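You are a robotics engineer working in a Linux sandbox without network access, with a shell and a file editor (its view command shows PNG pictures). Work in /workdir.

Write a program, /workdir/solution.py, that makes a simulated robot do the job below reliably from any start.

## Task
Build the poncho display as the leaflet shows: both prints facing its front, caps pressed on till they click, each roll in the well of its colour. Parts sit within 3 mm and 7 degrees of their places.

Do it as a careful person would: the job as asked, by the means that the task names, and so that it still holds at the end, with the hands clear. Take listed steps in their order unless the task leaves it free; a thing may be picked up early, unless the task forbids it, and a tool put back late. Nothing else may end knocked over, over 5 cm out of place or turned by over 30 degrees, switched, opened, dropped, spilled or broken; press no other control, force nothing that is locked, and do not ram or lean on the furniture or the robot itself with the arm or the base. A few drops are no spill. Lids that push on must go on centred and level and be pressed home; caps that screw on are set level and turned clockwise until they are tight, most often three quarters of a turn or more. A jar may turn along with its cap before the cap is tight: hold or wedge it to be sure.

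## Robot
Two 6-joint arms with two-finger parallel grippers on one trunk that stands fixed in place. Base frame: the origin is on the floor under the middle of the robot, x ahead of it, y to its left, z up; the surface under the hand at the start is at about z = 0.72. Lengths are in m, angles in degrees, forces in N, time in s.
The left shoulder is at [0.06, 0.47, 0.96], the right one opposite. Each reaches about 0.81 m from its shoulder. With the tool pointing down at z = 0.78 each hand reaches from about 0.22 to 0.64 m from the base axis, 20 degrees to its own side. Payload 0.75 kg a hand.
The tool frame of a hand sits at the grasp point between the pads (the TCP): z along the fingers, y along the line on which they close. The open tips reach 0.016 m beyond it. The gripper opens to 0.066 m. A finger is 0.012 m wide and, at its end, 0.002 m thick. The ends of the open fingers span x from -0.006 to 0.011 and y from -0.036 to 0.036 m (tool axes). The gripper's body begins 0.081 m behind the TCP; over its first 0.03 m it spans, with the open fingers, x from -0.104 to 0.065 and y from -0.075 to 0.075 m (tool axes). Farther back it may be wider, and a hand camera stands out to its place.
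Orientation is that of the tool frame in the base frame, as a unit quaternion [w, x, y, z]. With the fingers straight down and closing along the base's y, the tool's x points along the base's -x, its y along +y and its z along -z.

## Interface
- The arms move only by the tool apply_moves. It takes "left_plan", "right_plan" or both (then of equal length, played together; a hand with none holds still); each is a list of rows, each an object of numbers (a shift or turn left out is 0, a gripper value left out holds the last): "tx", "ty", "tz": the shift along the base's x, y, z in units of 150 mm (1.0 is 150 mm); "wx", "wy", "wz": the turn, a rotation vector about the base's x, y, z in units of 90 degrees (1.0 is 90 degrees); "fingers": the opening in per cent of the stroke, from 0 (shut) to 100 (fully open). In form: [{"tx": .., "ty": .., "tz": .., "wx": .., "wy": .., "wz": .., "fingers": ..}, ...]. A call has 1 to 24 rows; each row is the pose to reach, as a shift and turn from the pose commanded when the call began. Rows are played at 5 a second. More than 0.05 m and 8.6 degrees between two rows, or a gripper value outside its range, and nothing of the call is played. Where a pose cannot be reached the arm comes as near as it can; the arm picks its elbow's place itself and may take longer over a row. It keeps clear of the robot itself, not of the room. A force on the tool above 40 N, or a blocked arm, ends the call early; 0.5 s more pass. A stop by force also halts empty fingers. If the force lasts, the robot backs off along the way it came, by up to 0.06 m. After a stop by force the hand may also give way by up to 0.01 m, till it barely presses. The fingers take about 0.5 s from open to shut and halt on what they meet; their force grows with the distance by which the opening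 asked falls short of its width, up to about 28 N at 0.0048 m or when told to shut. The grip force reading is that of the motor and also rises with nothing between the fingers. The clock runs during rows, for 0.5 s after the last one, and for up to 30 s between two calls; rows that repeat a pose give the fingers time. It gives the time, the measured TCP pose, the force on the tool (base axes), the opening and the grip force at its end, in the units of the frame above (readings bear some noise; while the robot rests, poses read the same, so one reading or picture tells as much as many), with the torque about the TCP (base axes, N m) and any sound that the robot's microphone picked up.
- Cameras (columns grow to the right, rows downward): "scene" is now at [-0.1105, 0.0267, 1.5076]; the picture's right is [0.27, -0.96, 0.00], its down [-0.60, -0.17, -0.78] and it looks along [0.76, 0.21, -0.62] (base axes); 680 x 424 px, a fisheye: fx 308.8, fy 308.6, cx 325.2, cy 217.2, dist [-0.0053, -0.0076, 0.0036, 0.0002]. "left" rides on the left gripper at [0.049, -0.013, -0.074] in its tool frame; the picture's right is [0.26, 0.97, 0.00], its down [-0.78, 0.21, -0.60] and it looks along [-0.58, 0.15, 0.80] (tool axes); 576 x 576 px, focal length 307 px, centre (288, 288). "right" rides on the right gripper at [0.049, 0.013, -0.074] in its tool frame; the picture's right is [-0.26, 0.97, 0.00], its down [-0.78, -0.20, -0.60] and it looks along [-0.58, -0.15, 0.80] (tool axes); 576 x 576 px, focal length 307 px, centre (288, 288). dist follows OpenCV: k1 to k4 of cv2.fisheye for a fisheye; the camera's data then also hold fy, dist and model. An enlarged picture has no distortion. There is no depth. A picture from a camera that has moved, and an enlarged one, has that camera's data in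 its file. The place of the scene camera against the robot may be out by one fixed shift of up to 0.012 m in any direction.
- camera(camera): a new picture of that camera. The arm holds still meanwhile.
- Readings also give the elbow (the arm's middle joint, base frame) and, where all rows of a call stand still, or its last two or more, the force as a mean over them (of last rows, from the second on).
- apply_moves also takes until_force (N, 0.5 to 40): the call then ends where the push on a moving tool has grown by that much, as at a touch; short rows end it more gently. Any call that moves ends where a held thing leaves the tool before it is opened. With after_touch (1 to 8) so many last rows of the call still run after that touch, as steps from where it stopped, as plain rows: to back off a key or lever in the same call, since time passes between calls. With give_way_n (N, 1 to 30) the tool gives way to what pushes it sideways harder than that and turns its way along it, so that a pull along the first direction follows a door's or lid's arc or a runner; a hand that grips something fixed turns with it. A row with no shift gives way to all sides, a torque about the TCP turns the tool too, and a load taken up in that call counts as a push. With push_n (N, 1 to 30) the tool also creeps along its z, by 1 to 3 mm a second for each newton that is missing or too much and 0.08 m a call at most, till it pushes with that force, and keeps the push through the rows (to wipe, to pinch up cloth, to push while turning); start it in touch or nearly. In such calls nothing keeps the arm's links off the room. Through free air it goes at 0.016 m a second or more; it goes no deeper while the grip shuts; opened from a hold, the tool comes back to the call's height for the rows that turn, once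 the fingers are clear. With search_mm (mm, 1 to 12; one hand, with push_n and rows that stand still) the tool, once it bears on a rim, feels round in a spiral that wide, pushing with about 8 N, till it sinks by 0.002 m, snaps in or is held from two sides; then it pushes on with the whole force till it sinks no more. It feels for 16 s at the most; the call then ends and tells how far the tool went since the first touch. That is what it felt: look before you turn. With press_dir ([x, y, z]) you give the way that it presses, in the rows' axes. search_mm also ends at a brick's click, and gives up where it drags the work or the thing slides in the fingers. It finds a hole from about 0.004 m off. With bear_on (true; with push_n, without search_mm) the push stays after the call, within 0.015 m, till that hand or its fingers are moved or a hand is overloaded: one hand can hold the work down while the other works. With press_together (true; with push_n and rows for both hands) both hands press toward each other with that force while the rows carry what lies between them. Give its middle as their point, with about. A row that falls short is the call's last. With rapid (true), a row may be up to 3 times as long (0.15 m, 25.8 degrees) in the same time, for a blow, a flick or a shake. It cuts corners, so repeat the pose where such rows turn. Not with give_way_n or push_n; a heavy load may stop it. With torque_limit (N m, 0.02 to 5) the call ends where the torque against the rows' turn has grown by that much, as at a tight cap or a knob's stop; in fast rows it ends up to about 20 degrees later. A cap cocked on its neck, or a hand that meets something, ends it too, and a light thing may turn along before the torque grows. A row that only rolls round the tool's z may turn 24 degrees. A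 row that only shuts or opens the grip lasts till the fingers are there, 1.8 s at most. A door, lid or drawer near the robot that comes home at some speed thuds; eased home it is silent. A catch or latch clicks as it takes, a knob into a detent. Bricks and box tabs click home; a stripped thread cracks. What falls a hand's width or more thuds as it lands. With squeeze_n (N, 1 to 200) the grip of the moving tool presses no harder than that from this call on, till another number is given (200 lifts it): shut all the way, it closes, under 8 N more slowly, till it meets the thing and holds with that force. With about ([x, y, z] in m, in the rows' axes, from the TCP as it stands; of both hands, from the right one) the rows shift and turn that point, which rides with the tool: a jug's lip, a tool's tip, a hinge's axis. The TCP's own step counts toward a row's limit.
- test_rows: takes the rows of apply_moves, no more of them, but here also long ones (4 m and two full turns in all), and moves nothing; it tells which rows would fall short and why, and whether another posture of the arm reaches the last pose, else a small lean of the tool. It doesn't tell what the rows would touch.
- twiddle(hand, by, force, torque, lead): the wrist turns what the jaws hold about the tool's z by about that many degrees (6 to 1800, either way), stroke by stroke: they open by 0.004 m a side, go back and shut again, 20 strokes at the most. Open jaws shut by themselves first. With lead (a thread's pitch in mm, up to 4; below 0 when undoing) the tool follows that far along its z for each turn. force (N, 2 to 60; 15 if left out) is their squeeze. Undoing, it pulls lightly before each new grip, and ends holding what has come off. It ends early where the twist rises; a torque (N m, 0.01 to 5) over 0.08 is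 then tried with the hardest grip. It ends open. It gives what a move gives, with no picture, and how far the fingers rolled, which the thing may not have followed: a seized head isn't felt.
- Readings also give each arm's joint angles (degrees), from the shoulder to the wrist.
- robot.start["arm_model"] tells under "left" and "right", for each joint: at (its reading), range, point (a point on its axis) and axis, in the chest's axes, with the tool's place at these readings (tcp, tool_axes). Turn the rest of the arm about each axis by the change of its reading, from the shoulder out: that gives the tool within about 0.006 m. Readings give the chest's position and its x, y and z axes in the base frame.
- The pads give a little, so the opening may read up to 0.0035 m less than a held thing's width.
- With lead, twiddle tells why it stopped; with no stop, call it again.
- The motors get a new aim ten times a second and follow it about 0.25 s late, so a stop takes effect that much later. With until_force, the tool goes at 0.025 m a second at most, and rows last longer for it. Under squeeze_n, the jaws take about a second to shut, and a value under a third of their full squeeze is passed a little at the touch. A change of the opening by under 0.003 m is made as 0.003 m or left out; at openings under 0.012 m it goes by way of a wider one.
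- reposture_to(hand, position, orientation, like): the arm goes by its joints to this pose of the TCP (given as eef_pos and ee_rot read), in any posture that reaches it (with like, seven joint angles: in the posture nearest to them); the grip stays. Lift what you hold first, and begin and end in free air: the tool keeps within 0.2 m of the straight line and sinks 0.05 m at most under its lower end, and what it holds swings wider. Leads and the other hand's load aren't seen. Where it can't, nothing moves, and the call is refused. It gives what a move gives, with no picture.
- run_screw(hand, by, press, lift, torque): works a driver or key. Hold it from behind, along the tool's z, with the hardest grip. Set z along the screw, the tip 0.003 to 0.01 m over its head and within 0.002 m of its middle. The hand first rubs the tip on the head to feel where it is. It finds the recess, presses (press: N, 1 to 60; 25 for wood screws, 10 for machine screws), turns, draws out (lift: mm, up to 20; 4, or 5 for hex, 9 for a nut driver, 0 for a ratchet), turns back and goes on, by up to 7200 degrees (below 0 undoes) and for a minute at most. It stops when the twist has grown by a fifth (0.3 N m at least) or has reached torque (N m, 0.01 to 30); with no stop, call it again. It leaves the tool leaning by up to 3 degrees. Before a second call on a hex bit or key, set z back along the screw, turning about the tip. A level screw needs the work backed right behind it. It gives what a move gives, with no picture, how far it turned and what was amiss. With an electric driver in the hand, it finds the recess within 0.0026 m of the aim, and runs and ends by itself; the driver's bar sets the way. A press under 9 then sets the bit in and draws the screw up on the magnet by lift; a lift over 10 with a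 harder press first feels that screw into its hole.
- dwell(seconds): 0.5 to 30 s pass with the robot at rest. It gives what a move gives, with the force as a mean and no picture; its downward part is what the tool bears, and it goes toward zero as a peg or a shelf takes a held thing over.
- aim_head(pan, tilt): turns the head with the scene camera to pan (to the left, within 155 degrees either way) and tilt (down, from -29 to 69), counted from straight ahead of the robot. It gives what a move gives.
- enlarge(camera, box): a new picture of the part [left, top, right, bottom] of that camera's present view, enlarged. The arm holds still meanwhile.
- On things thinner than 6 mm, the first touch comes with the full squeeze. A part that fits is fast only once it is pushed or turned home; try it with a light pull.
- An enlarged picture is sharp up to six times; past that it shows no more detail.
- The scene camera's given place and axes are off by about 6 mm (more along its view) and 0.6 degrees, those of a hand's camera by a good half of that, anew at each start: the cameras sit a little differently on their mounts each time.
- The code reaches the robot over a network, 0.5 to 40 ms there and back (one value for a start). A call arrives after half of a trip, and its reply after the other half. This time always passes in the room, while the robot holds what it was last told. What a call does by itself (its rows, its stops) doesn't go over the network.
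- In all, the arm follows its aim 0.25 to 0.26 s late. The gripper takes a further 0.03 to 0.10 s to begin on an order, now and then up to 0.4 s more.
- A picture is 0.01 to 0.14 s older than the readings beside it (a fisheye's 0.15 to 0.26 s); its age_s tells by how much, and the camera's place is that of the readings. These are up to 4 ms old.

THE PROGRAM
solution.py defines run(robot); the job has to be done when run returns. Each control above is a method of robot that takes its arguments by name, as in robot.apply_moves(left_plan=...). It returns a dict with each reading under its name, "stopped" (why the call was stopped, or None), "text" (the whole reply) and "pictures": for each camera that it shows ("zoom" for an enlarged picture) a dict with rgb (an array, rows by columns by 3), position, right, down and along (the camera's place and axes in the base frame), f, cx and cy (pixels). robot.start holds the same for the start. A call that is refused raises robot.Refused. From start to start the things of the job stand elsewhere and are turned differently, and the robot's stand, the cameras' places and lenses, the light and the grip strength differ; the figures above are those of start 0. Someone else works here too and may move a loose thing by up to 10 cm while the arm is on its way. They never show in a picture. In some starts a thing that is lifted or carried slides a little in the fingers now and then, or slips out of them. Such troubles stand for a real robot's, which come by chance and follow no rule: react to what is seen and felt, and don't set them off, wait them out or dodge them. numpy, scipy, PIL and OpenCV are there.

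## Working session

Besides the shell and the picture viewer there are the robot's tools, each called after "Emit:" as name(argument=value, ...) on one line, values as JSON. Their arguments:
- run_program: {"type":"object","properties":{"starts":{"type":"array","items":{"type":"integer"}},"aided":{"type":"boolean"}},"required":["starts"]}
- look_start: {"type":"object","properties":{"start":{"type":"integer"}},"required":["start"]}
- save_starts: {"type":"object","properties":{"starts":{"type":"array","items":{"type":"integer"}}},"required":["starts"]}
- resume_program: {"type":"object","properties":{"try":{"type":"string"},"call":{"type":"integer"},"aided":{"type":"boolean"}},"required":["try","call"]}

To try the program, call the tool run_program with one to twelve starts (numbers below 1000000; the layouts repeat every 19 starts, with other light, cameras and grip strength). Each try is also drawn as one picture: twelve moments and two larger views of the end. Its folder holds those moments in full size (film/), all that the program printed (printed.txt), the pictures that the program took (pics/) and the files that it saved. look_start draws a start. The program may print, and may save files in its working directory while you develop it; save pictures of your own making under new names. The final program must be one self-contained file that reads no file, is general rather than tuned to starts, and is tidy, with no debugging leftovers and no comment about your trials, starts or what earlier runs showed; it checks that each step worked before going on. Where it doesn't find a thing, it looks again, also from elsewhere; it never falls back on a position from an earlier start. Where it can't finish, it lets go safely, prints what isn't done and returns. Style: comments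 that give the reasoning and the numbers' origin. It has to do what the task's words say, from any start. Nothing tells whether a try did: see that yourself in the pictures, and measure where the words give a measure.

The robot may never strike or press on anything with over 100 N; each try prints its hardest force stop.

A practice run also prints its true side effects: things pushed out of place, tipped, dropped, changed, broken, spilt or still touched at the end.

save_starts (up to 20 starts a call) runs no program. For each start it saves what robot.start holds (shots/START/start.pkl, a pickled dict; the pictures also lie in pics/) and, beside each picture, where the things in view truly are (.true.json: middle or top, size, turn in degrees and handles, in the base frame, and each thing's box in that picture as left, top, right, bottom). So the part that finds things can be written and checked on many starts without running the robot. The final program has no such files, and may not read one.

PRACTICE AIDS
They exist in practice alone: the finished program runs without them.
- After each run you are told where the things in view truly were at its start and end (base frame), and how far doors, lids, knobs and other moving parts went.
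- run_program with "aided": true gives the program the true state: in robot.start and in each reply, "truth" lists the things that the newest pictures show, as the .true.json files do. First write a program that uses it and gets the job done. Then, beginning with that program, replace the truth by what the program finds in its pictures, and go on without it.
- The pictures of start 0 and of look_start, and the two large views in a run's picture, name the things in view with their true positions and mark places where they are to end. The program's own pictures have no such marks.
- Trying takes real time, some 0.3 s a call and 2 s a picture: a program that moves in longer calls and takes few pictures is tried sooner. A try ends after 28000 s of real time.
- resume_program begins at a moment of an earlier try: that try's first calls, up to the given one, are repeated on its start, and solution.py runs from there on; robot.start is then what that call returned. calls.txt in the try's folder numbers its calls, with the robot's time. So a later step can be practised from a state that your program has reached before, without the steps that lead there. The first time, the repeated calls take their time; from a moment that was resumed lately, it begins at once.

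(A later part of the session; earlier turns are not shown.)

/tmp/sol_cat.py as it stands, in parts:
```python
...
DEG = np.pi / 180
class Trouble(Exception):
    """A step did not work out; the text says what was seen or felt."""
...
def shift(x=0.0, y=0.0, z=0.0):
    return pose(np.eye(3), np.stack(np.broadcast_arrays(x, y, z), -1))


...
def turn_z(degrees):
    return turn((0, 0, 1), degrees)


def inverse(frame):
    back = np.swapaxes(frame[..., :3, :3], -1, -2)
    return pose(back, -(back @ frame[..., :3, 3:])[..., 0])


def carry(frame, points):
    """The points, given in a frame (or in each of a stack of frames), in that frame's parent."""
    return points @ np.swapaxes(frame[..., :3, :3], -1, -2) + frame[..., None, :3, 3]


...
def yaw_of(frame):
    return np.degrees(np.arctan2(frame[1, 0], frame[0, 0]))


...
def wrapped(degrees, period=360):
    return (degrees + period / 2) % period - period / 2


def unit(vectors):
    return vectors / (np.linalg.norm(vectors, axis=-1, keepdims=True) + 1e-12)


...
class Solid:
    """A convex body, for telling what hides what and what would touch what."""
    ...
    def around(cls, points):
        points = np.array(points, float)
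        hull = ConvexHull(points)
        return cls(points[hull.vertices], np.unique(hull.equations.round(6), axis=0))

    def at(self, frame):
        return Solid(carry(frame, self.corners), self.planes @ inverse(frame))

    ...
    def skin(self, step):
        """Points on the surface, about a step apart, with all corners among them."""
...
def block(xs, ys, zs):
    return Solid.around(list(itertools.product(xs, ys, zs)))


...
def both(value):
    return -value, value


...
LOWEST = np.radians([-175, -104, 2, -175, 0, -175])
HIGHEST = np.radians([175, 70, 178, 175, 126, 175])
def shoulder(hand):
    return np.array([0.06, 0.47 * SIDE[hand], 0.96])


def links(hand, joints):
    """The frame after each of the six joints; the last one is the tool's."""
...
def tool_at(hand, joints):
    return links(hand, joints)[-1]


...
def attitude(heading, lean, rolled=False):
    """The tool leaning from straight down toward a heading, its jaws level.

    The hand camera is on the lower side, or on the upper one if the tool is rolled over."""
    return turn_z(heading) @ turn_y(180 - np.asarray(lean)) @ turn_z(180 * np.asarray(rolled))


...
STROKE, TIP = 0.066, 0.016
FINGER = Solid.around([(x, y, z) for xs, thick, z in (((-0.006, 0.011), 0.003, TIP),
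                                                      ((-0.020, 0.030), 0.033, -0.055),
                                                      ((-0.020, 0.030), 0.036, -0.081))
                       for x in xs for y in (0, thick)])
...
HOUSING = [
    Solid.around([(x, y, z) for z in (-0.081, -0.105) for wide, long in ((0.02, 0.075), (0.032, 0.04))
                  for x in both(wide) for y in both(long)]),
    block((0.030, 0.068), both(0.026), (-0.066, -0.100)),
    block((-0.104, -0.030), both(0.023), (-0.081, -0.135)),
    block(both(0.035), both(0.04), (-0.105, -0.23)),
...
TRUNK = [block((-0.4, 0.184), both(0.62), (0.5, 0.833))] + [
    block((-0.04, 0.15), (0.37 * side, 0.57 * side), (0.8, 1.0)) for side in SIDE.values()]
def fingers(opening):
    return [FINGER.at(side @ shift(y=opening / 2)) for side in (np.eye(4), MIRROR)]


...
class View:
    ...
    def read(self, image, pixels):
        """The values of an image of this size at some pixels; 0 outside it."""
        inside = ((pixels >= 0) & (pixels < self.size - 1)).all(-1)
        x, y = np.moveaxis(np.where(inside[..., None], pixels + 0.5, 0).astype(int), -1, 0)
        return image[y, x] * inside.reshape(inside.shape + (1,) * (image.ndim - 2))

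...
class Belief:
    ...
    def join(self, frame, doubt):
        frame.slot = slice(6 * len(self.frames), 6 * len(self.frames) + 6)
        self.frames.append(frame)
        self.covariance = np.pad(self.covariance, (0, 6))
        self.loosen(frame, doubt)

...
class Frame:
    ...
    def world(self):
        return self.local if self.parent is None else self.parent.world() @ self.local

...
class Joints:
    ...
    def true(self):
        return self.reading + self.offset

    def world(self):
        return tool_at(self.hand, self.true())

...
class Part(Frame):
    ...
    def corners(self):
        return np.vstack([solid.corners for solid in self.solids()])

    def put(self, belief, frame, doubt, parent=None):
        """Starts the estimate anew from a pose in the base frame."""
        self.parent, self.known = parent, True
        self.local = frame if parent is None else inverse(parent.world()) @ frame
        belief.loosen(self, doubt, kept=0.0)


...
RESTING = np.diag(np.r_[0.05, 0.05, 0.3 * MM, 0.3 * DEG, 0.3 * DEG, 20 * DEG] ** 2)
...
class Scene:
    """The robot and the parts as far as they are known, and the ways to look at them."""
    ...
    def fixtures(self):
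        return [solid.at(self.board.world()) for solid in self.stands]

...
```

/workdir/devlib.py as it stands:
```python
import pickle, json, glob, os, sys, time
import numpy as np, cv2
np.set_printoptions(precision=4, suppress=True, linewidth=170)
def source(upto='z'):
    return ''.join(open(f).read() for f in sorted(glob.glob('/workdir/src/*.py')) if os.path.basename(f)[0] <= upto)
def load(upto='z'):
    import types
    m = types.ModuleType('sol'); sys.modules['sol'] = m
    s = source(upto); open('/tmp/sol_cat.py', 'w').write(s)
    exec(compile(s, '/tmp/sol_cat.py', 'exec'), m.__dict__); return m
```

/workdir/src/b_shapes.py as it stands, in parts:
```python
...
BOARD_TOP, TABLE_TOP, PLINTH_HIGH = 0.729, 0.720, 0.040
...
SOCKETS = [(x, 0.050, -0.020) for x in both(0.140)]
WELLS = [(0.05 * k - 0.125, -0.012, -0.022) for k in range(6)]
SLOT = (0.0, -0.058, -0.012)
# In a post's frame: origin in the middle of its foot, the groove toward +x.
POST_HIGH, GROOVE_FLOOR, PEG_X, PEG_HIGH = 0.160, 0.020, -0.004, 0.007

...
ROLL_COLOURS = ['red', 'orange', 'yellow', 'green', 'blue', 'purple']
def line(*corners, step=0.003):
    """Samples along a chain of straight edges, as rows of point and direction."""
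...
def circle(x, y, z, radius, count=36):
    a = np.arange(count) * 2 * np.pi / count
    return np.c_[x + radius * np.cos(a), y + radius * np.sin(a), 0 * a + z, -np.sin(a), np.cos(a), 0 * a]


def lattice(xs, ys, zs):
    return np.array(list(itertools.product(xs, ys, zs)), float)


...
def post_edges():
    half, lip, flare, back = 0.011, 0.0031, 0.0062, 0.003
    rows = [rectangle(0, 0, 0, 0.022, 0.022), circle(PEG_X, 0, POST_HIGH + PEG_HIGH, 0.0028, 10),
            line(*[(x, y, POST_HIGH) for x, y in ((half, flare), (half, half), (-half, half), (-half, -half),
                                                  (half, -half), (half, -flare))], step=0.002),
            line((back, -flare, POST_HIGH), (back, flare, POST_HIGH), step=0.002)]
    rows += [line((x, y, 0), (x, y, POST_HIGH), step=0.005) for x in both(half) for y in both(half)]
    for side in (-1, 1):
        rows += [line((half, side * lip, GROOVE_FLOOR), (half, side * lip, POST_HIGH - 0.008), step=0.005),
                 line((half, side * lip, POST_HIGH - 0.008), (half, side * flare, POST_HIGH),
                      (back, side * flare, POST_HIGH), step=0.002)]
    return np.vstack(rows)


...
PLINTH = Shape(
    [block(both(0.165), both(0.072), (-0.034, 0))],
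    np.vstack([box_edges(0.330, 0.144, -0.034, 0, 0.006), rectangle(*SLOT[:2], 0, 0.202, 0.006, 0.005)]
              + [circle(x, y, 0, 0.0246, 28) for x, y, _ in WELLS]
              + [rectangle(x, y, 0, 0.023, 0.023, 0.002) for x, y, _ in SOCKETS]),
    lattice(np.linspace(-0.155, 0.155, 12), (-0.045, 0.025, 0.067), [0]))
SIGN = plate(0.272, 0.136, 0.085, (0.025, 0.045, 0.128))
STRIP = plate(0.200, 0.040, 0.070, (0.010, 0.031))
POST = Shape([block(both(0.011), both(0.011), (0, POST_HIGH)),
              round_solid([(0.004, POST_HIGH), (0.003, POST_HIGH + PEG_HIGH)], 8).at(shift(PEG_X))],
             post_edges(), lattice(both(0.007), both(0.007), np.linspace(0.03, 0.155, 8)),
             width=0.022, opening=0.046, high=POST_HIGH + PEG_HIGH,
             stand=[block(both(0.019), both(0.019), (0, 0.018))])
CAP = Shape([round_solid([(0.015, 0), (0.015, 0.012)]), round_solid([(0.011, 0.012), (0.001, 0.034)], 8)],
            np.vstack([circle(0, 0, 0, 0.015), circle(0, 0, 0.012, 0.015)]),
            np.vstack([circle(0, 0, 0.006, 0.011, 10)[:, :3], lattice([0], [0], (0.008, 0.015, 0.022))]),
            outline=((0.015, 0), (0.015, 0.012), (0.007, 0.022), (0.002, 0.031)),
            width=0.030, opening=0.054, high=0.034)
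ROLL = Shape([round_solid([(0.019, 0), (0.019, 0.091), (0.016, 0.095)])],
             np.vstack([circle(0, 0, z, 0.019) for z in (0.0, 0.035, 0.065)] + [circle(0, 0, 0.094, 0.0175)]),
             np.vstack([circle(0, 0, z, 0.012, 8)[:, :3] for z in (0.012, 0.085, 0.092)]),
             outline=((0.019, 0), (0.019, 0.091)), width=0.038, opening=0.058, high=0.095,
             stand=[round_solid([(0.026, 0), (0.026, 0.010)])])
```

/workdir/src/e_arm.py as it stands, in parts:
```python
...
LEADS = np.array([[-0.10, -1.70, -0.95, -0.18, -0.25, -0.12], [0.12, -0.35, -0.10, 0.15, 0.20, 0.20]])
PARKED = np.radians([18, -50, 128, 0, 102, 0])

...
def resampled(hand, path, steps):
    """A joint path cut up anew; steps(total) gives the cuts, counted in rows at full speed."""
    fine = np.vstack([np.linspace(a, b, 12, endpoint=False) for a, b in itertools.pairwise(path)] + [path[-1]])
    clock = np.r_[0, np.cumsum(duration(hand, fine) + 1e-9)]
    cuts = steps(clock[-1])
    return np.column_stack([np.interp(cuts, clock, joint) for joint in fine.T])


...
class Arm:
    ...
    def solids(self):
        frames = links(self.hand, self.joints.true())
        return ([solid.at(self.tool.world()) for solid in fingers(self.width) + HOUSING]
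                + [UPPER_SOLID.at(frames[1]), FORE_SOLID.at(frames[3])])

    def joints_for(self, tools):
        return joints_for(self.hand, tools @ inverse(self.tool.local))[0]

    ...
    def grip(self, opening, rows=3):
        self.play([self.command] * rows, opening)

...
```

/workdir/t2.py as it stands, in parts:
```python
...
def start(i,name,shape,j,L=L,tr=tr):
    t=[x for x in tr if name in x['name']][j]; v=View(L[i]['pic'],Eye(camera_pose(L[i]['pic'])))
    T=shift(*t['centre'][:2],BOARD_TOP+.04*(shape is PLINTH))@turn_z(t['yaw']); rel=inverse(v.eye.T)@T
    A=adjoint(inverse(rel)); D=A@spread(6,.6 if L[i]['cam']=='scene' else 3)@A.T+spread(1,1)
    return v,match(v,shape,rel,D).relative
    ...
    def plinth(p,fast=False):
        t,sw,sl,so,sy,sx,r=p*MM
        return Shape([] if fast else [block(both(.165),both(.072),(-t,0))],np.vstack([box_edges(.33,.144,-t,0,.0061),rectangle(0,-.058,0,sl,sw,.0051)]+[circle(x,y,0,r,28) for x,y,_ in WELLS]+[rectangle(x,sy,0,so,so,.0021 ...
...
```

View /workdir/pics/m.png

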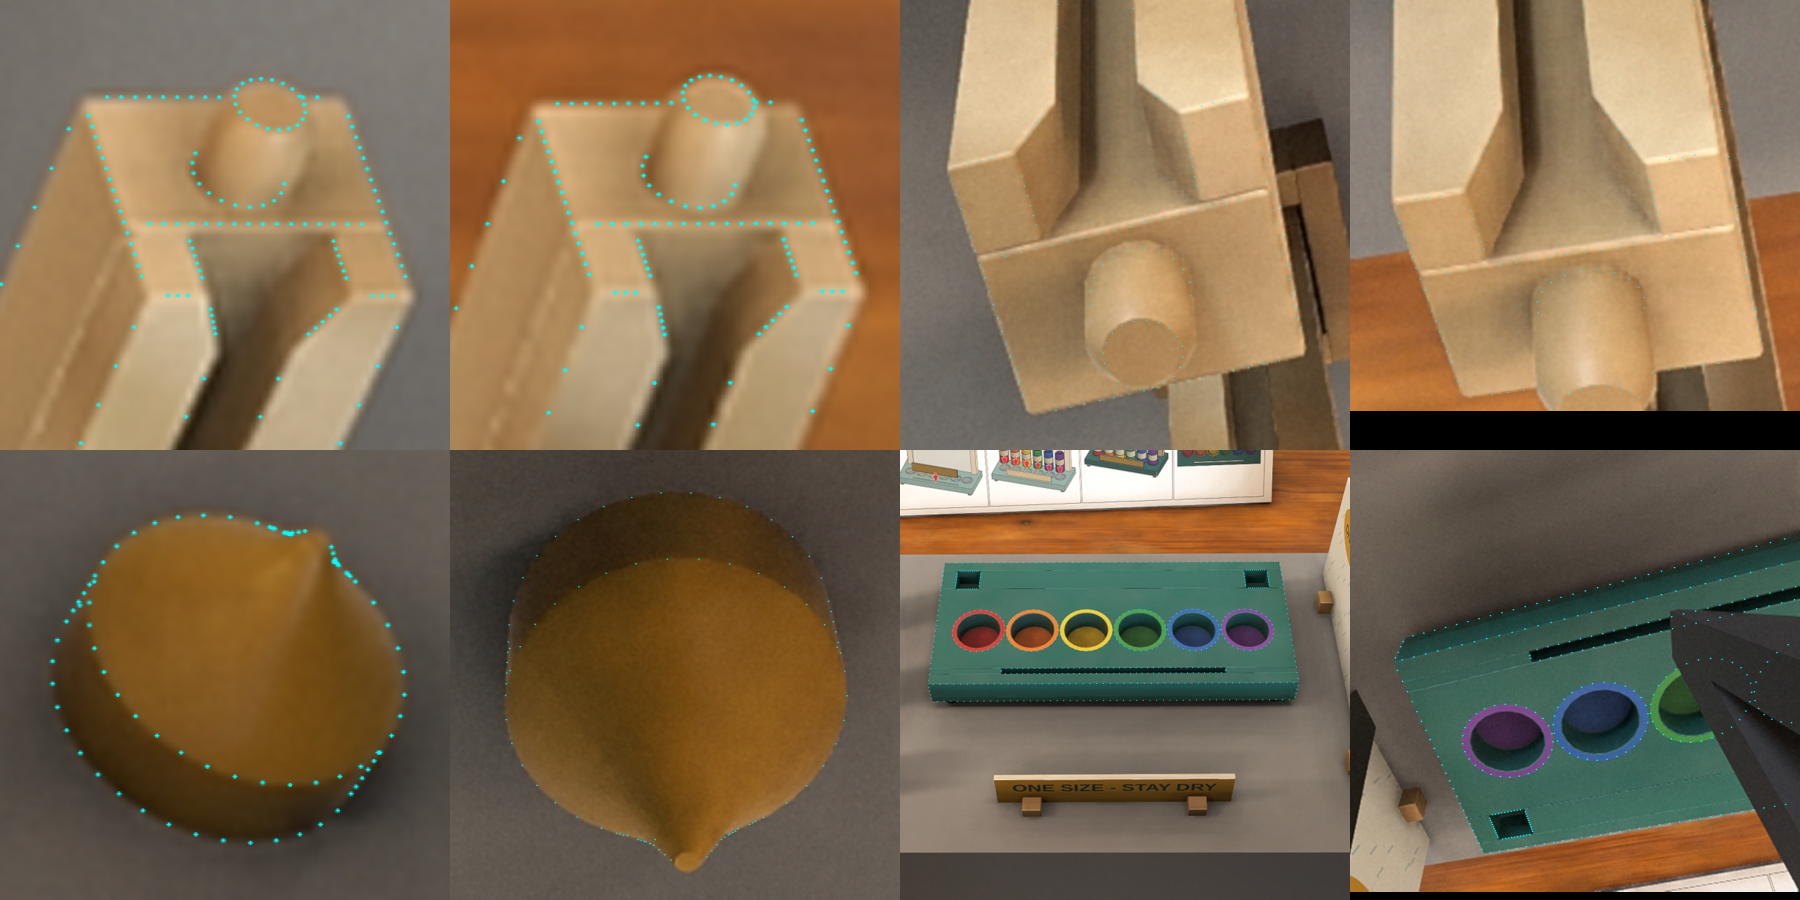

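```bash
cd /workdir/src && python3 - <<'E'
s=open('b_shapes.py').read()
s=s.replace("POST_HIGH, GROOVE_FLOOR, PEG_X, PEG_HIGH = 0.160, 0.020, -0.004, 0.007","POST_HIGH, GROOVE_FLOOR, PEG_X, PEG_HIGH = 0.158, 0.020, -0.0025, 0.009")
s=s.replace("half, lip, flare, back = 0.011, 0.0031, 0.0062, 0.003","half, lip, flare, back = 0.011, 0.00315, 0.006, 0.003")
s=s.replace("POST_HIGH - 0.008","POST_HIGH - 0.007").replace("line((back, -flare, POST_HIGH), (back, flare, POST_HIGH), step=0.002)","line((back, -half, POST_HIGH), (back, half, POST_HIGH), step=0.002)")
s=s.replace("(-0.034, 0))]","(-0.028, 0))]").replace("0.144, -0.034, 0,","0.144, -0.028, 0,").replace("0.202, 0.006, 0.005","0.202, 0.0058, 0.005").replace("0.0246, 28","0.0244, 28").replace("0.023, 0.023, 0.002","0.0228, 0.0228, 0.002")
s=s.replace("(0.007, 0.022), (0.002, 0.031)","(0.0073, 0.022), (0.0038, 0.027), (0.0012, 0.034)").replace("circle(0, 0, 0.012, 0.015)","circle(0, 0, 0.0118, 0.015)")
open('b_shapes.py','w').write(s)
s=open('e_arm.py').read()
s=s.replace("PARKED = np.radians([18, -50, 128, 0, 102, 0])","PARKED = np.radians([15, -30, 112, 0, 90, 0])")
open('e_arm.py','w').write(s)
E
cat > g_plan.py <<'E'


# -------------------------------------------------------------------------------- planning

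BACK = 0.05     # from this far back along the fingers a part is looked at and approached
FAR = 0.03      # gaps beyond this do not matter
FINGER_SKIN = FINGER.skin(0.012)
HOUSING_SKIN = np.vstack([solid.skin(step) for solid, step in zip(HOUSING, (0.016, 0.016, 0.018, 0.035))])
FOREARM_AXIS = lattice([0], [0], np.linspace(0.05, 0.3, 7))


def gaps(frames, points, obstacles):
    """The least gap between points that ride on each of some frames and (solid, bonus) obstacles."""
    result = np.full(len(frames), FAR)
    hull = lattice(*np.c_[points.min(0), points.max(0)])
    boxes = carry(frames, hull)
    low, high = boxes.min(1) - FAR, boxes.max(1) + FAR
    points = np.c_[points, np.ones(len(points))].T.astype(np.float32)
    for solid, bonus in obstacles:
        near = np.flatnonzero((result > -0.004) & (low < solid.corners.max(0)).all(1)
                              & (high > solid.corners.min(0)).all(1))
        for some in np.array_split(near, len(near) // 300 + 1):
            planes = np.swapaxes(solid.planes @ frames[some], 0, 1).astype(np.float32)
            gap = (planes.reshape(-1, 4) @ points).reshape(len(planes), len(some), points.shape[1]).max(0).min(1)
            result[some] = np.minimum(result[some], gap + bonus)
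    return result


def hand_gaps(tools, opening, obstacles):
    finger = FINGER_SKIN + (0, opening / 2, 0)
    return np.minimum(gaps(tools, np.vstack([finger, finger * (1, -1, 1)]), obstacles),
                      gaps(tools, HOUSING_SKIN, obstacles))


def arm_gaps(hand, joints, opening, obstacles, load=None):
    frames = links(hand, joints)
    forearm = gaps(frames[3], FOREARM_AXIS, [(solid, bonus - 0.04) for solid, bonus in obstacles])
    result = np.minimum(hand_gaps(frames[5], opening, obstacles), forearm)
    return result if load is None else np.minimum(result, gaps(frames[5], load, obstacles))


def beyond(value, limit, scale):
    return np.maximum((value - limit) / scale, 0) ** 2


def strain(joints, span):
    """How ill a posture serves: stretched, near a joint's stop, or with a straight wrist."""
    slack = np.minimum(joints - LOWEST, HIGHEST - joints)
    bend, slack = joints[..., 4], np.minimum(np.delete(slack, 4, -1).min(-1), HIGHEST[4] - joints[..., 4])
    cost = beyond(span, 0.54, 0.03) + beyond(-bend, -35 * DEG, 12 * DEG) + beyond(-slack, -22 * DEG, 12 * DEG)
    return np.where((span < 0.594) & (bend > 14 * DEG) & (slack > 6 * DEG), cost, np.inf)


def tightness(gap):
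    return np.where(gap > 0.003, beyond(-gap, -0.014, 0.005), np.inf)


def post_grips():
    # Low grips give the foot less lever against the fingers.
    return [(shift(z=height) @ attitude(heading, lean, rolled), 8 * (height - 0.05) + 0.2 * rolled)
            for height in (0.05, 0.07, 0.09, 0.11, 0.13, 0.145) for heading in (0, 90, 180, 270)
            for lean in (25, 37, 49, 60, 72) for rolled in (False, True)]


def roll_grips():
    return [(shift(z=height) @ attitude(0, lean, rolled), 10 * (height - 0.06) + 0.2 * rolled)
            for height in (0.062, 0.075, 0.087) for lean in (0, 15, 28, 40, 52, 64, 76) for rolled in (False, True)]


def cap_grips():
    # The last 16 mm of the pads lie on the cap's short wall, the fingertips 2.5 mm over its foot.
    return [(shift(z=0.0025 + 0.008 * np.cos(lean * DEG) + 0.0085 * np.sin(lean * DEG))
             @ attitude(0, lean, rolled) @ shift(-0.0025, 0, 0.008 - TIP), (lean / 25) ** 2 + 0.2 * rolled)
            for lean in (0, 10, 20, 30, 40, 50) for rolled in (False, True)]


def plate_grips(height, places):
    # Off its middle a plate's weight twists it in the fingers.
    return [(shift(x, 0, height) @ attitude(heading, lean), (x / 0.06) ** 2 + (lean / 70) ** 2)
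            for x in places for heading in (0, 180) for lean in np.arange(-66, 67, 11)]


def usable(shape, grips):
    """The grips (tool poses in the part's frame) that keep the gripper's body off the part."""
    tools, costs = (np.array(column) for column in zip(*grips))
    clear = gaps(tools, HOUSING_SKIN, [(solid, 0) for solid in shape.solids]) > 0.008
    return tools[clear], costs[clear]


GRIPS = {shape: usable(shape, grips) for shape, grips in (
    (POST, post_grips()), (ROLL, roll_grips()), (CAP, cap_grips()),
    (SIGN, plate_grips(0.120, np.linspace(-0.09, 0.09, 9))), (STRIP, plate_grips(0.033, np.linspace(-0.08, 0.08, 7))))}
SKINS = {shape: np.vstack([solid.skin(0.012) for solid in shape.solids]) for shape in GRIPS}
ALL_ROUND = turn_z(np.arange(0, 360, 15))


@dataclass
class Berth:
    """Where a part is taken from or left: poses of which any will do, each with a cost."""
    seats: np.ndarray
    clear: float                    # the height of the part's origin at which it is free
    costs: np.ndarray = 0.0
    kind: str = 'home'              # or 'rest', to let go of it, or 'shift', to slide the grip

    def __post_init__(self):
        self.costs = self.costs + np.zeros(len(self.seats))

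    def lifted(self):
        return shift(z=np.maximum(self.clear - self.seats[:, 2, 3], 0)) @ self.seats


@dataclass
class Leg:
    """One carry: which arm takes a part by which grip, and where to."""
    cost: float
    arm: Arm = None
    grip: np.ndarray = None
    berth: Berth = None
    next_grip: np.ndarray = None


class Planner:
    def __init__(self, scene):
        self.scene = scene

    def obstacles(self, arm=None, but=None):
        """(solid, bonus) pairs; heights are known so well that level tops may be passed closely."""
        scene, board = self.scene, self.scene.board.world()
        middle = shift(*board[:3, 3]) @ turn_z(wrapped(yaw_of(board) - 90, 180))
        # The leaflet leans backward on the table behind the board.
        leaflet = Solid.around([(x, y, z) for x, z in ((0.215, 0), (0.26, 0.27), (0.5, 0.27), (0.5, 0))
                                for y in both(0.3)]).at(middle)
        fixed = TRUNK + scene.fixtures() + [leaflet]
        for other in scene.arms:
            fixed += other.solids() if arm and other is not arm else []
        result = [(block(both(1), both(1), (0.5, TABLE_TOP)), 0.007), (scene.board.solids()[0], 0.009)]
        return result + [(solid, 0.003 * (part is scene.plinth)) for part in scene.parts
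                         if part.known and part is not but for solid in part.solids()] + [(s, 0) for s in fixed]

    def costs(self, arm, part, berth, grips):
        """For each seat and grip, the cost of standing there, backing off and lifting the part."""
        seated = berth.seats[:, None] @ grips
        stages = np.stack([seated, seated @ shift(z=-BACK), berth.lifted()[:, None] @ grips])
        joints, span = joints_for(arm.hand, stages)
        cost = strain(joints, span).max(0)
        cost[(np.abs(joints[1:] - joints[0]) > 50 * DEG).any((0, -1))] = np.inf
        obstacles, gap = self.obstacles(but=part), np.full(cost.shape, FAR)
        for stage in joints:
            open_ = np.isfinite(cost) & (gap > 0.003)
            if open_.any():
                gap[open_] = np.minimum(gap[open_], arm_gaps(arm.hand, stage[open_], part.shape.opening, obstacles))
        return cost + tightness(gap) + berth.costs[:, None]

    def spots(self, part, turns, count):
        """Free places on the board for a part, the handiest for both arms first."""
        board = self.scene.board.world()
        places = carry(board, lattice(np.arange(-0.39, 0.391, 0.015), np.arange(-0.15, 0.151, 0.015), [0]))
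        places = places[np.argsort(np.hypot(places[:, 0] - 0.06, np.abs(places[:, 1]) + 0.47))]
        obstacles, found = self.obstacles(but=part)[2:], []
        free = gaps(shift(*places.T), SKINS[part.shape], obstacles) > 0.018
        for place in places[free]:
            if len(found) < count and all(np.linalg.norm(place - b.seats[0, :3, 3]) > 0.05 for b in found):
                found.append(Berth(shift(*place) @ turns, BOARD_TOP + 0.025, kind='rest'))
        return found

    def rests(self, part):
        """Where a part can wait for another grip. A well keeps a post from falling over."""
        scene = self.scene
        if part.shape is not POST:
            return self.spots(part, ALL_ROUND, 5)
        top = scene.plinth.world()
        wells = [Berth(top @ shift(*well) @ ALL_ROUND, top[2, 3] + 0.015, kind='rest') for well in WELLS]
        return wells[1:5]

    def shifts(self, part):
        """Where a plate can stand on its edge, loose between the jaws, while the hand moves along it."""
        board = self.scene.board.world()
        places = shift(*carry(board, lattice(np.arange(-0.36, 0.361, 0.06), np.arange(-0.15, 0.151, 0.05), [0])).T)
        seats = (places[:, None] @ turn_z(np.arange(0, 360, 30))).reshape(-1, 4, 4)
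        feet = carry(inverse(board) @ seats, part.shape.solids[0].corners)
        seats = seats[(np.abs(feet[..., :2]) < (0.41, 0.16)).all((1, 2))]
        seats = seats[gaps(seats, SKINS[part.shape], self.obstacles(but=part)[2:]) > 0.015]
        return Berth(seats[::len(seats) // 60 + 1], BOARD_TOP + 0.03, kind='shift')

    def origin(self, part):
        """The berth that a part lies in now."""
        frame = part.world()
        # 35 mm clear any stand, and a well.
        return Berth(frame @ (ALL_ROUND if part.shape.outline else np.eye(4)[None]), frame[2, 3] + 0.035)

    def leg(self, part, goal, holder=None):
        """The first carry of the best way to bring a part to its goal."""
        scene, (grips, liking) = self.scene, GRIPS[part.shape]
        origin, takes, leaves, best = self.origin(part), [], [], Leg(np.inf)
        for arm in scene.arms:
            if holder is None:
                table = self.costs(arm, part, origin, grips) + liking
                takes.append((arm, grips, table.min(0), inverse(part.world()) @ origin.seats[table.argmin(0)] @ grips))
            elif holder is arm:
                takes.append((arm, inverse(part.local)[None], np.zeros(1), inverse(part.local)[None]))
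            cost = self.costs(arm, part, goal, grips).min(0) + liking
            leaves.append((arm, grips[np.isfinite(cost)], cost[np.isfinite(cost)]))
        takes = [(arm, *[column[np.isfinite(columns[1])] for column in columns])
                 for arm, *columns in takes if np.isfinite(columns[1]).any()]
        for arm, firsts, cost, actual in takes:
            cost = cost + self.costs(arm, part, goal, firsts).min(0)
            if cost.min() < best.cost:
                best = Leg(cost.min(), arm, actual[cost.argmin()], goal)
        # A second grip takes time and is a risk of its own: it has to save this much strain.
        extra = 4.0
        if best.cost < extra + min(cost.min(initial=np.inf) for _, _, cost in leaves):
            return best
        for berth in [self.shifts(part)] if part.shape in (SIGN, STRIP) else self.rests(part):
            onward = [(other, seconds, self.costs(other, part, berth, seconds) + cost)
                      for other, seconds, cost in leaves if len(seconds) and len(berth.seats)]
            for arm, firsts, cost, actual in takes if onward else []:
                there = self.costs(arm, part, berth, firsts) + cost
                for other, seconds, table in onward:
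                    if berth.kind == 'shift':
                        total = there[:, :, None] + table[:, None] + self.slide_costs(arm, other, berth, firsts, seconds)
                        seat, first, second = np.unravel_index(total.argmin(), total.shape)
                        total = total[seat, first, second]
                    else:
                        total = there.min(1) + (table.min() if part.shape.outline else table.min(1))
                        seat = total.argmin()
                        total, first, second = total[seat], there[seat].argmin(), table[seat].argmin()
                    if total + extra < best.cost:
                        seats = berth.seats if part.shape.outline else berth.seats[[seat]]
                        best = Leg(total + extra, arm, actual[first], Berth(seats, berth.clear, kind=berth.kind),
                                   seconds[second])
        return best

    @staticmethod
    def slide_costs(arm, other, berth, firsts, seconds):
        """A grip slides along a plate only if it stays the same hand's and the wrist need not flip."""
        before, after = (joints_for(arm.hand, berth.seats[:, None] @ grips)[0] for grips in (firsts, seconds))
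        same_side = (arm is other) & (firsts[:, None, 1, 1] * seconds[:, 1, 1] > 0)
        travel = np.abs(before[:, :, None] - after[:, None]).max(-1)
        return np.where(same_side & (travel < 120 * DEG), travel, np.inf)

    def route(self, arm, goal, opening, part=None):
        """A joint path to a goal, by way of raised and drawn-in poses where things are in the way."""
        hand, ends = arm.hand, np.array([arm.joints.true(), goal])
        load = None if part is None else carry(part.local, SKINS[part.shape])
        obstacles, nodes = self.obstacles(arm, part), [*ends, PARKED]
        for tool in tool_at(hand, ends):
            inward = unit((shoulder(hand) - tool[:3, 3]) * (1, 1, 0))
            moves = [rise * np.array([0, 0, 1]) + pull * inward for rise in (0.04, 0.1, 0.17, 0.25) for pull in (0, 0.07, 0.16)]
            joints, span = joints_for(hand, shift(*np.transpose(moves)) @ tool)
            nodes += list(joints[np.isfinite(strain(joints, span))])
        for end in ends:
            nodes += [np.r_[end[0], np.radians([lift, 105]), wrist]
                      for lift in (-30, -10) for wrist in (end[3:], ends.mean(0)[3:], (0, 95 * DEG, end[5]))]
        nodes = np.array(nodes)
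        room = arm_gaps(hand, nodes, opening, obstacles, load)
        # The arm strays up to a centimetre from its path; its ends may lie closer than that.
        for margin in (0.022, 0.014, 0.008):
            keep = (room >= margin) | (np.arange(len(nodes)) < 2)
            points, checked = nodes[keep], set()
            lengths = np.abs((points[:, None] - points) * (2, 2, 1.5, 1, 1, 0.8)).max(-1) + 0.15
            while True:
                distances, previous = dijkstra(lengths, indices=1, return_predecessors=True)
                if np.isinf(distances[0]):
                    break
                chain = [0]
                while chain[-1] != 1:
                    chain.append(previous[chain[-1]])
                unchecked = [pair for pair in itertools.pairwise(chain) if pair not in checked]
                if not unchecked:
                    return points[chain[1:]]
                a, b = unchecked[0]
                samples = resampled(hand, points[[a, b]], lambda total: np.linspace(0, total, int(3 * total) + 3))
                tools = tool_at(hand, samples)[:, :3, 3]
                need = np.min([np.full(len(samples), margin)] + [
                    gap - 0.002 + 0.15 * np.linalg.norm(tools - tool[:3, 3], axis=1)
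                    for gap, tool in zip(room[:2], tool_at(hand, ends))], 0)
                if (arm_gaps(hand, samples, opening, obstacles, load) >= need).all():
                    checked.add((a, b))
                else:
                    lengths[a, b] = lengths[b, a] = 0
        raise Trouble(f'the {hand} arm has no free way')
E
cd /workdir; cat > fake.py <<'E'
from devlib import *
S=load('g'); globals().update({k:v for k,v in S.__dict__.items() if not k.startswith('__')})
class Fake:
    def __init__(s,i): s.start=pickle.load(open(f'/workdir/shots/{i}/start.pkl','rb'))
def truth_scene(i):
    sc=Scene(Fake(i)); tr=json.load(open(f'/workdir/shots/{i}/pics/000_scene.true.json'))['things']
    def T(t,z=0): return shift(*t['centre'][:2],BOARD_TOP+z)@turn_z(t['yaw'])
    def get(n): return [t for t in tr if n in t['name']]
    sc.board.put(sc.belief,T(get('board')[0]),RESTING); sc.plinth.put(sc.belief,T(get('plinth')[0],.04),RESTING)
    for p,t in zip([sc.sign,sc.strip,*sc.posts,*sc.caps,*sc.rolls],get('sign')+get('strip')+get('post')+get('cap')+[get(c+' poncho')[0] for c in ROLL_COLOURS]):
        p.put(sc.belief,T(t),RESTING); sc.stands+=[s.at(inverse(sc.board.world())@p.world()) for s in p.shape.stand]
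    for a in sc.arms: a.joints.reading=PARKED.copy()
    return sc
E
cat > t3.py <<'E'
from fake import *
def desc(g):
    z=g[:3,2]; lean=np.degrees(np.arccos(-z[2])); return f"x{g[0,3]*1e3:.0f} z{g[2,3]*1e3:.0f} l{lean:.0f}{'r' if g[2,0]>1e-6 else ''}"
def simulate(i,verbose=True):
    sc=truth_scene(i); pl=Planner(sc); B=sc.board.world(); T=yaw_of(sc.plinth.world())>0
    mid=shift(*B[:3,3])@turn_z(yaw_of(B)+90)
    dx=max(.025 if T else -.012,min(sc.plinth.world()[0,3],.44)-B[0,3]); dy=np.clip(-.5*B[1,3],-.02,.03)
    sc.plinth.local=mid@shift(dx,dy,.04)@turn_z(90 if T else -90); P=sc.plinth.world(); top=P[2,3]
    out=[]
    def bring(part,goal):
        holder=None; txt=''
        for n in range(4):
            t0=time.time(); leg=pl.leg(part,goal,holder)
            if not np.isfinite(leg.cost):
                txt+='FAIL'; part.put(sc.belief,goal.seats[0],RESTING); break
            arm=leg.arm
            try:
                if holder is None:
                    q=arm.joints_for(part.world()@leg.grip@shift(z=-BACK)); r=pl.route(arm,q,part.shape.opening)
                arm.joints.reading=arm.joints_for(shift(z=.035)@part.world()@leg.grip)
                part.put(sc.belief,arm.tool.world()@inverse(leg.grip),RESTING,arm.tool)
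                c=pl.costs(arm,part,leg.berth,leg.grip[None])[:,0]; k=c.argmin()
                r=pl.route(arm,arm.joints_for(leg.berth.lifted()[k]@leg.grip),part.shape.width,part)
            except Trouble as e: txt+='NOROUTE '; k=0; r=[]
            seat=leg.berth.seats[k]
            txt+=f"{arm.hand[0].upper()}{leg.cost:.0f}[{desc(leg.grip)}]"+(f"+{(seat[2,3]-goal.seats[0,2,3])*1e3:.0f}" if leg.berth is goal and seat[2,3]-goal.seats[0,2,3]>.001 else '')
            if leg.berth.kind=='shift':
                arm.joints.reading=arm.joints_for(seat@leg.next_grip); part.put(sc.belief,seat,RESTING,arm.tool); holder=arm
            else:
                part.put(sc.belief,goal.seats[0] if leg.berth is goal else seat,RESTING); holder=None; arm.joints.reading=PARKED.copy()
            if leg.berth is goal: break
        out.append(part.name[:4]+':'+txt)
    t0=time.time()
    posts=sorted(sc.posts,key=lambda p:p.world()[0,3]); order=sorted(range(2),key=lambda k:-(P@shift(*SOCKETS[k]))[1,3])
    for p,k in zip(posts,order): bring(p,Berth((P@shift(*SOCKETS[k])@turn_z(180*k))[None],top+.012))
    h=np.array([0,.015,.03,.045,.06]); bring(sc.sign,Berth(P@shift(0,.05,h),top+.148,(h/.025)**2))
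    for c,p in zip(sc.caps,posts): bring(c,Berth(p.world()@shift(PEG_X,0,POST_HIGH)@ALL_ROUND,top+.155))
    bring(sc.strip,Berth((P@shift(*SLOT))[None],top+.012))
    for k in sorted(range(6),key=lambda k:(P@shift(*WELLS[k]))[1,3]):
        h=np.repeat([0,.012],24); bring(sc.rolls[k],Berth(P@shift(*WELLS[k])@shift(z=h)@np.tile(ALL_ROUND,(2,1,1)),top+.012,(h/.008)**2))
    print(i,'T' if T else 'N',B[:2,3],f'{time.time()-t0:.0f}s',' '.join(out),flush=True)
for i in map(int,sys.argv[1:]): simulate(i)
E
export OMP_NUM_THREADS=1 OPENBLAS_NUM_THREADS=1; (python3 t3.py 5 8 18 & python3 t3.py 0 14 7; wait)
```

```text
5 N [ 0.389 -0.01 ] 16s post:R4[x0 z70 l49]L0[x0 z70 l49] post:R0[x0 z90 l25] sign:R2[x68 z120 l44r]+15 cap:R6[x-1 z20 l10]L1[x-1 z20 l10] cap:R1[x0 z20 l10] stri:R2[x27 z33 l0] purp:L1[x0 z87 l64] blue:L2[x0 z87 l40] gree:L1[x0 z87 l28] yell:L1[x0 z87 l28] oran:L2[x0 z87 l64] red :L2[x0 z62 l64]
0 T [ 0.45  -0.013] 26s post:R2[x0 z145 l60] post:R0[x0 z90 l25] sign:R3[x-23 z120 l22] cap:R6[x-4 z21 l50] cap:R0[x1 z20 l10] stri:R8[x0 z33 l0]R2[x-53 z33 l44r] red :L4[x0 z62 l40]R0[x0 z75 l52] oran:L10[x0 z62 l0]R6[x0 z87 l52r]+12 yell:L11[x0 z62 l0]R7[x0 z87 l40r]+12 gree:L7[x0 z87 l40]+12 blue:L4[x0 z87 l52] purp:L1[x0 z62 l40]
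8 N [0.5  0.01] 18s post:R5[x0 z70 l49]L0[x0 z70 l49] post:R0[x0 z90 l25] sign:R4[x68 z120 l55r]+30 cap:R11[x2 z19 l0]L6[x-4 z19 l30r] cap:R1[x0 z21 l20] stri:L4[x-27 z33 l11r] purp:L3[x0 z87 l64] blue:L1[x0 z87 l40] gree:L1[x0 z87 l28] yell:L1[x0 z87 l28] oran:L2[x0 z87 l64] red :L1[x0 z75 l76]
14 T [0.504 0.048] 18s post:R5[x0 z130 l60]L0[x0 z90 l49] post:R1[x0 z130 l49] sign:R9[x-45 z120 l11]R1[x-68 z120 l44r]+15 cap:R8[x0 z19 l0]L3[x-1 z22 l30] cap:R1[x-1 z20 l10] stri:L23[x-53 z33 l33r]L6[x80 z33 l44] red :L8[x0 z62 l0]R4[x0 z87 l64] oran:FAIL yell:FAIL gree:FAIL blue:FAIL purp:L3[x0 z87 l64]
18 N [ 0.488 -0.11 ] 17s post:R4[x0 z70 l49]L0[x0 z90 l49] post:R0[x0 z90 l25] sign:R3[x68 z120 l44r]+15 cap:R6[x-5 z21 l50] cap:R1[x1 z20 l10] stri:R3[x0 z33 l0] purp:L4[x0 z62 l15]R0[x0 z62 l40] blue:L5[x0 z62 l15]R1[x0 z87 l28] gree:L3[x0 z87 l40] yell:L2[x0 z87 l40] oran:L4[x0 z62 l28] red :L1[x0 z75 l76]
7 N [0.44  0.093] 15s post:R4[x0 z70 l49]L0[x0 z70 l60] post:R1[x0 z110 l25] sign:R4[x68 z120 l55r]+30 cap:R5[x2 z18 l0]L1[x-1 z20 l10] cap:R1[x-0 z21 l20] stri:L1[x0 z33 l0] purp:L0[x0 z62 l40] blue:L1[x0 z87 l28] gree:L1[x0 z87 l28] yell:L1[x0 z87 l28] oran:L2[x0 z75 l52] red :L1[x0 z62 l52]
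```

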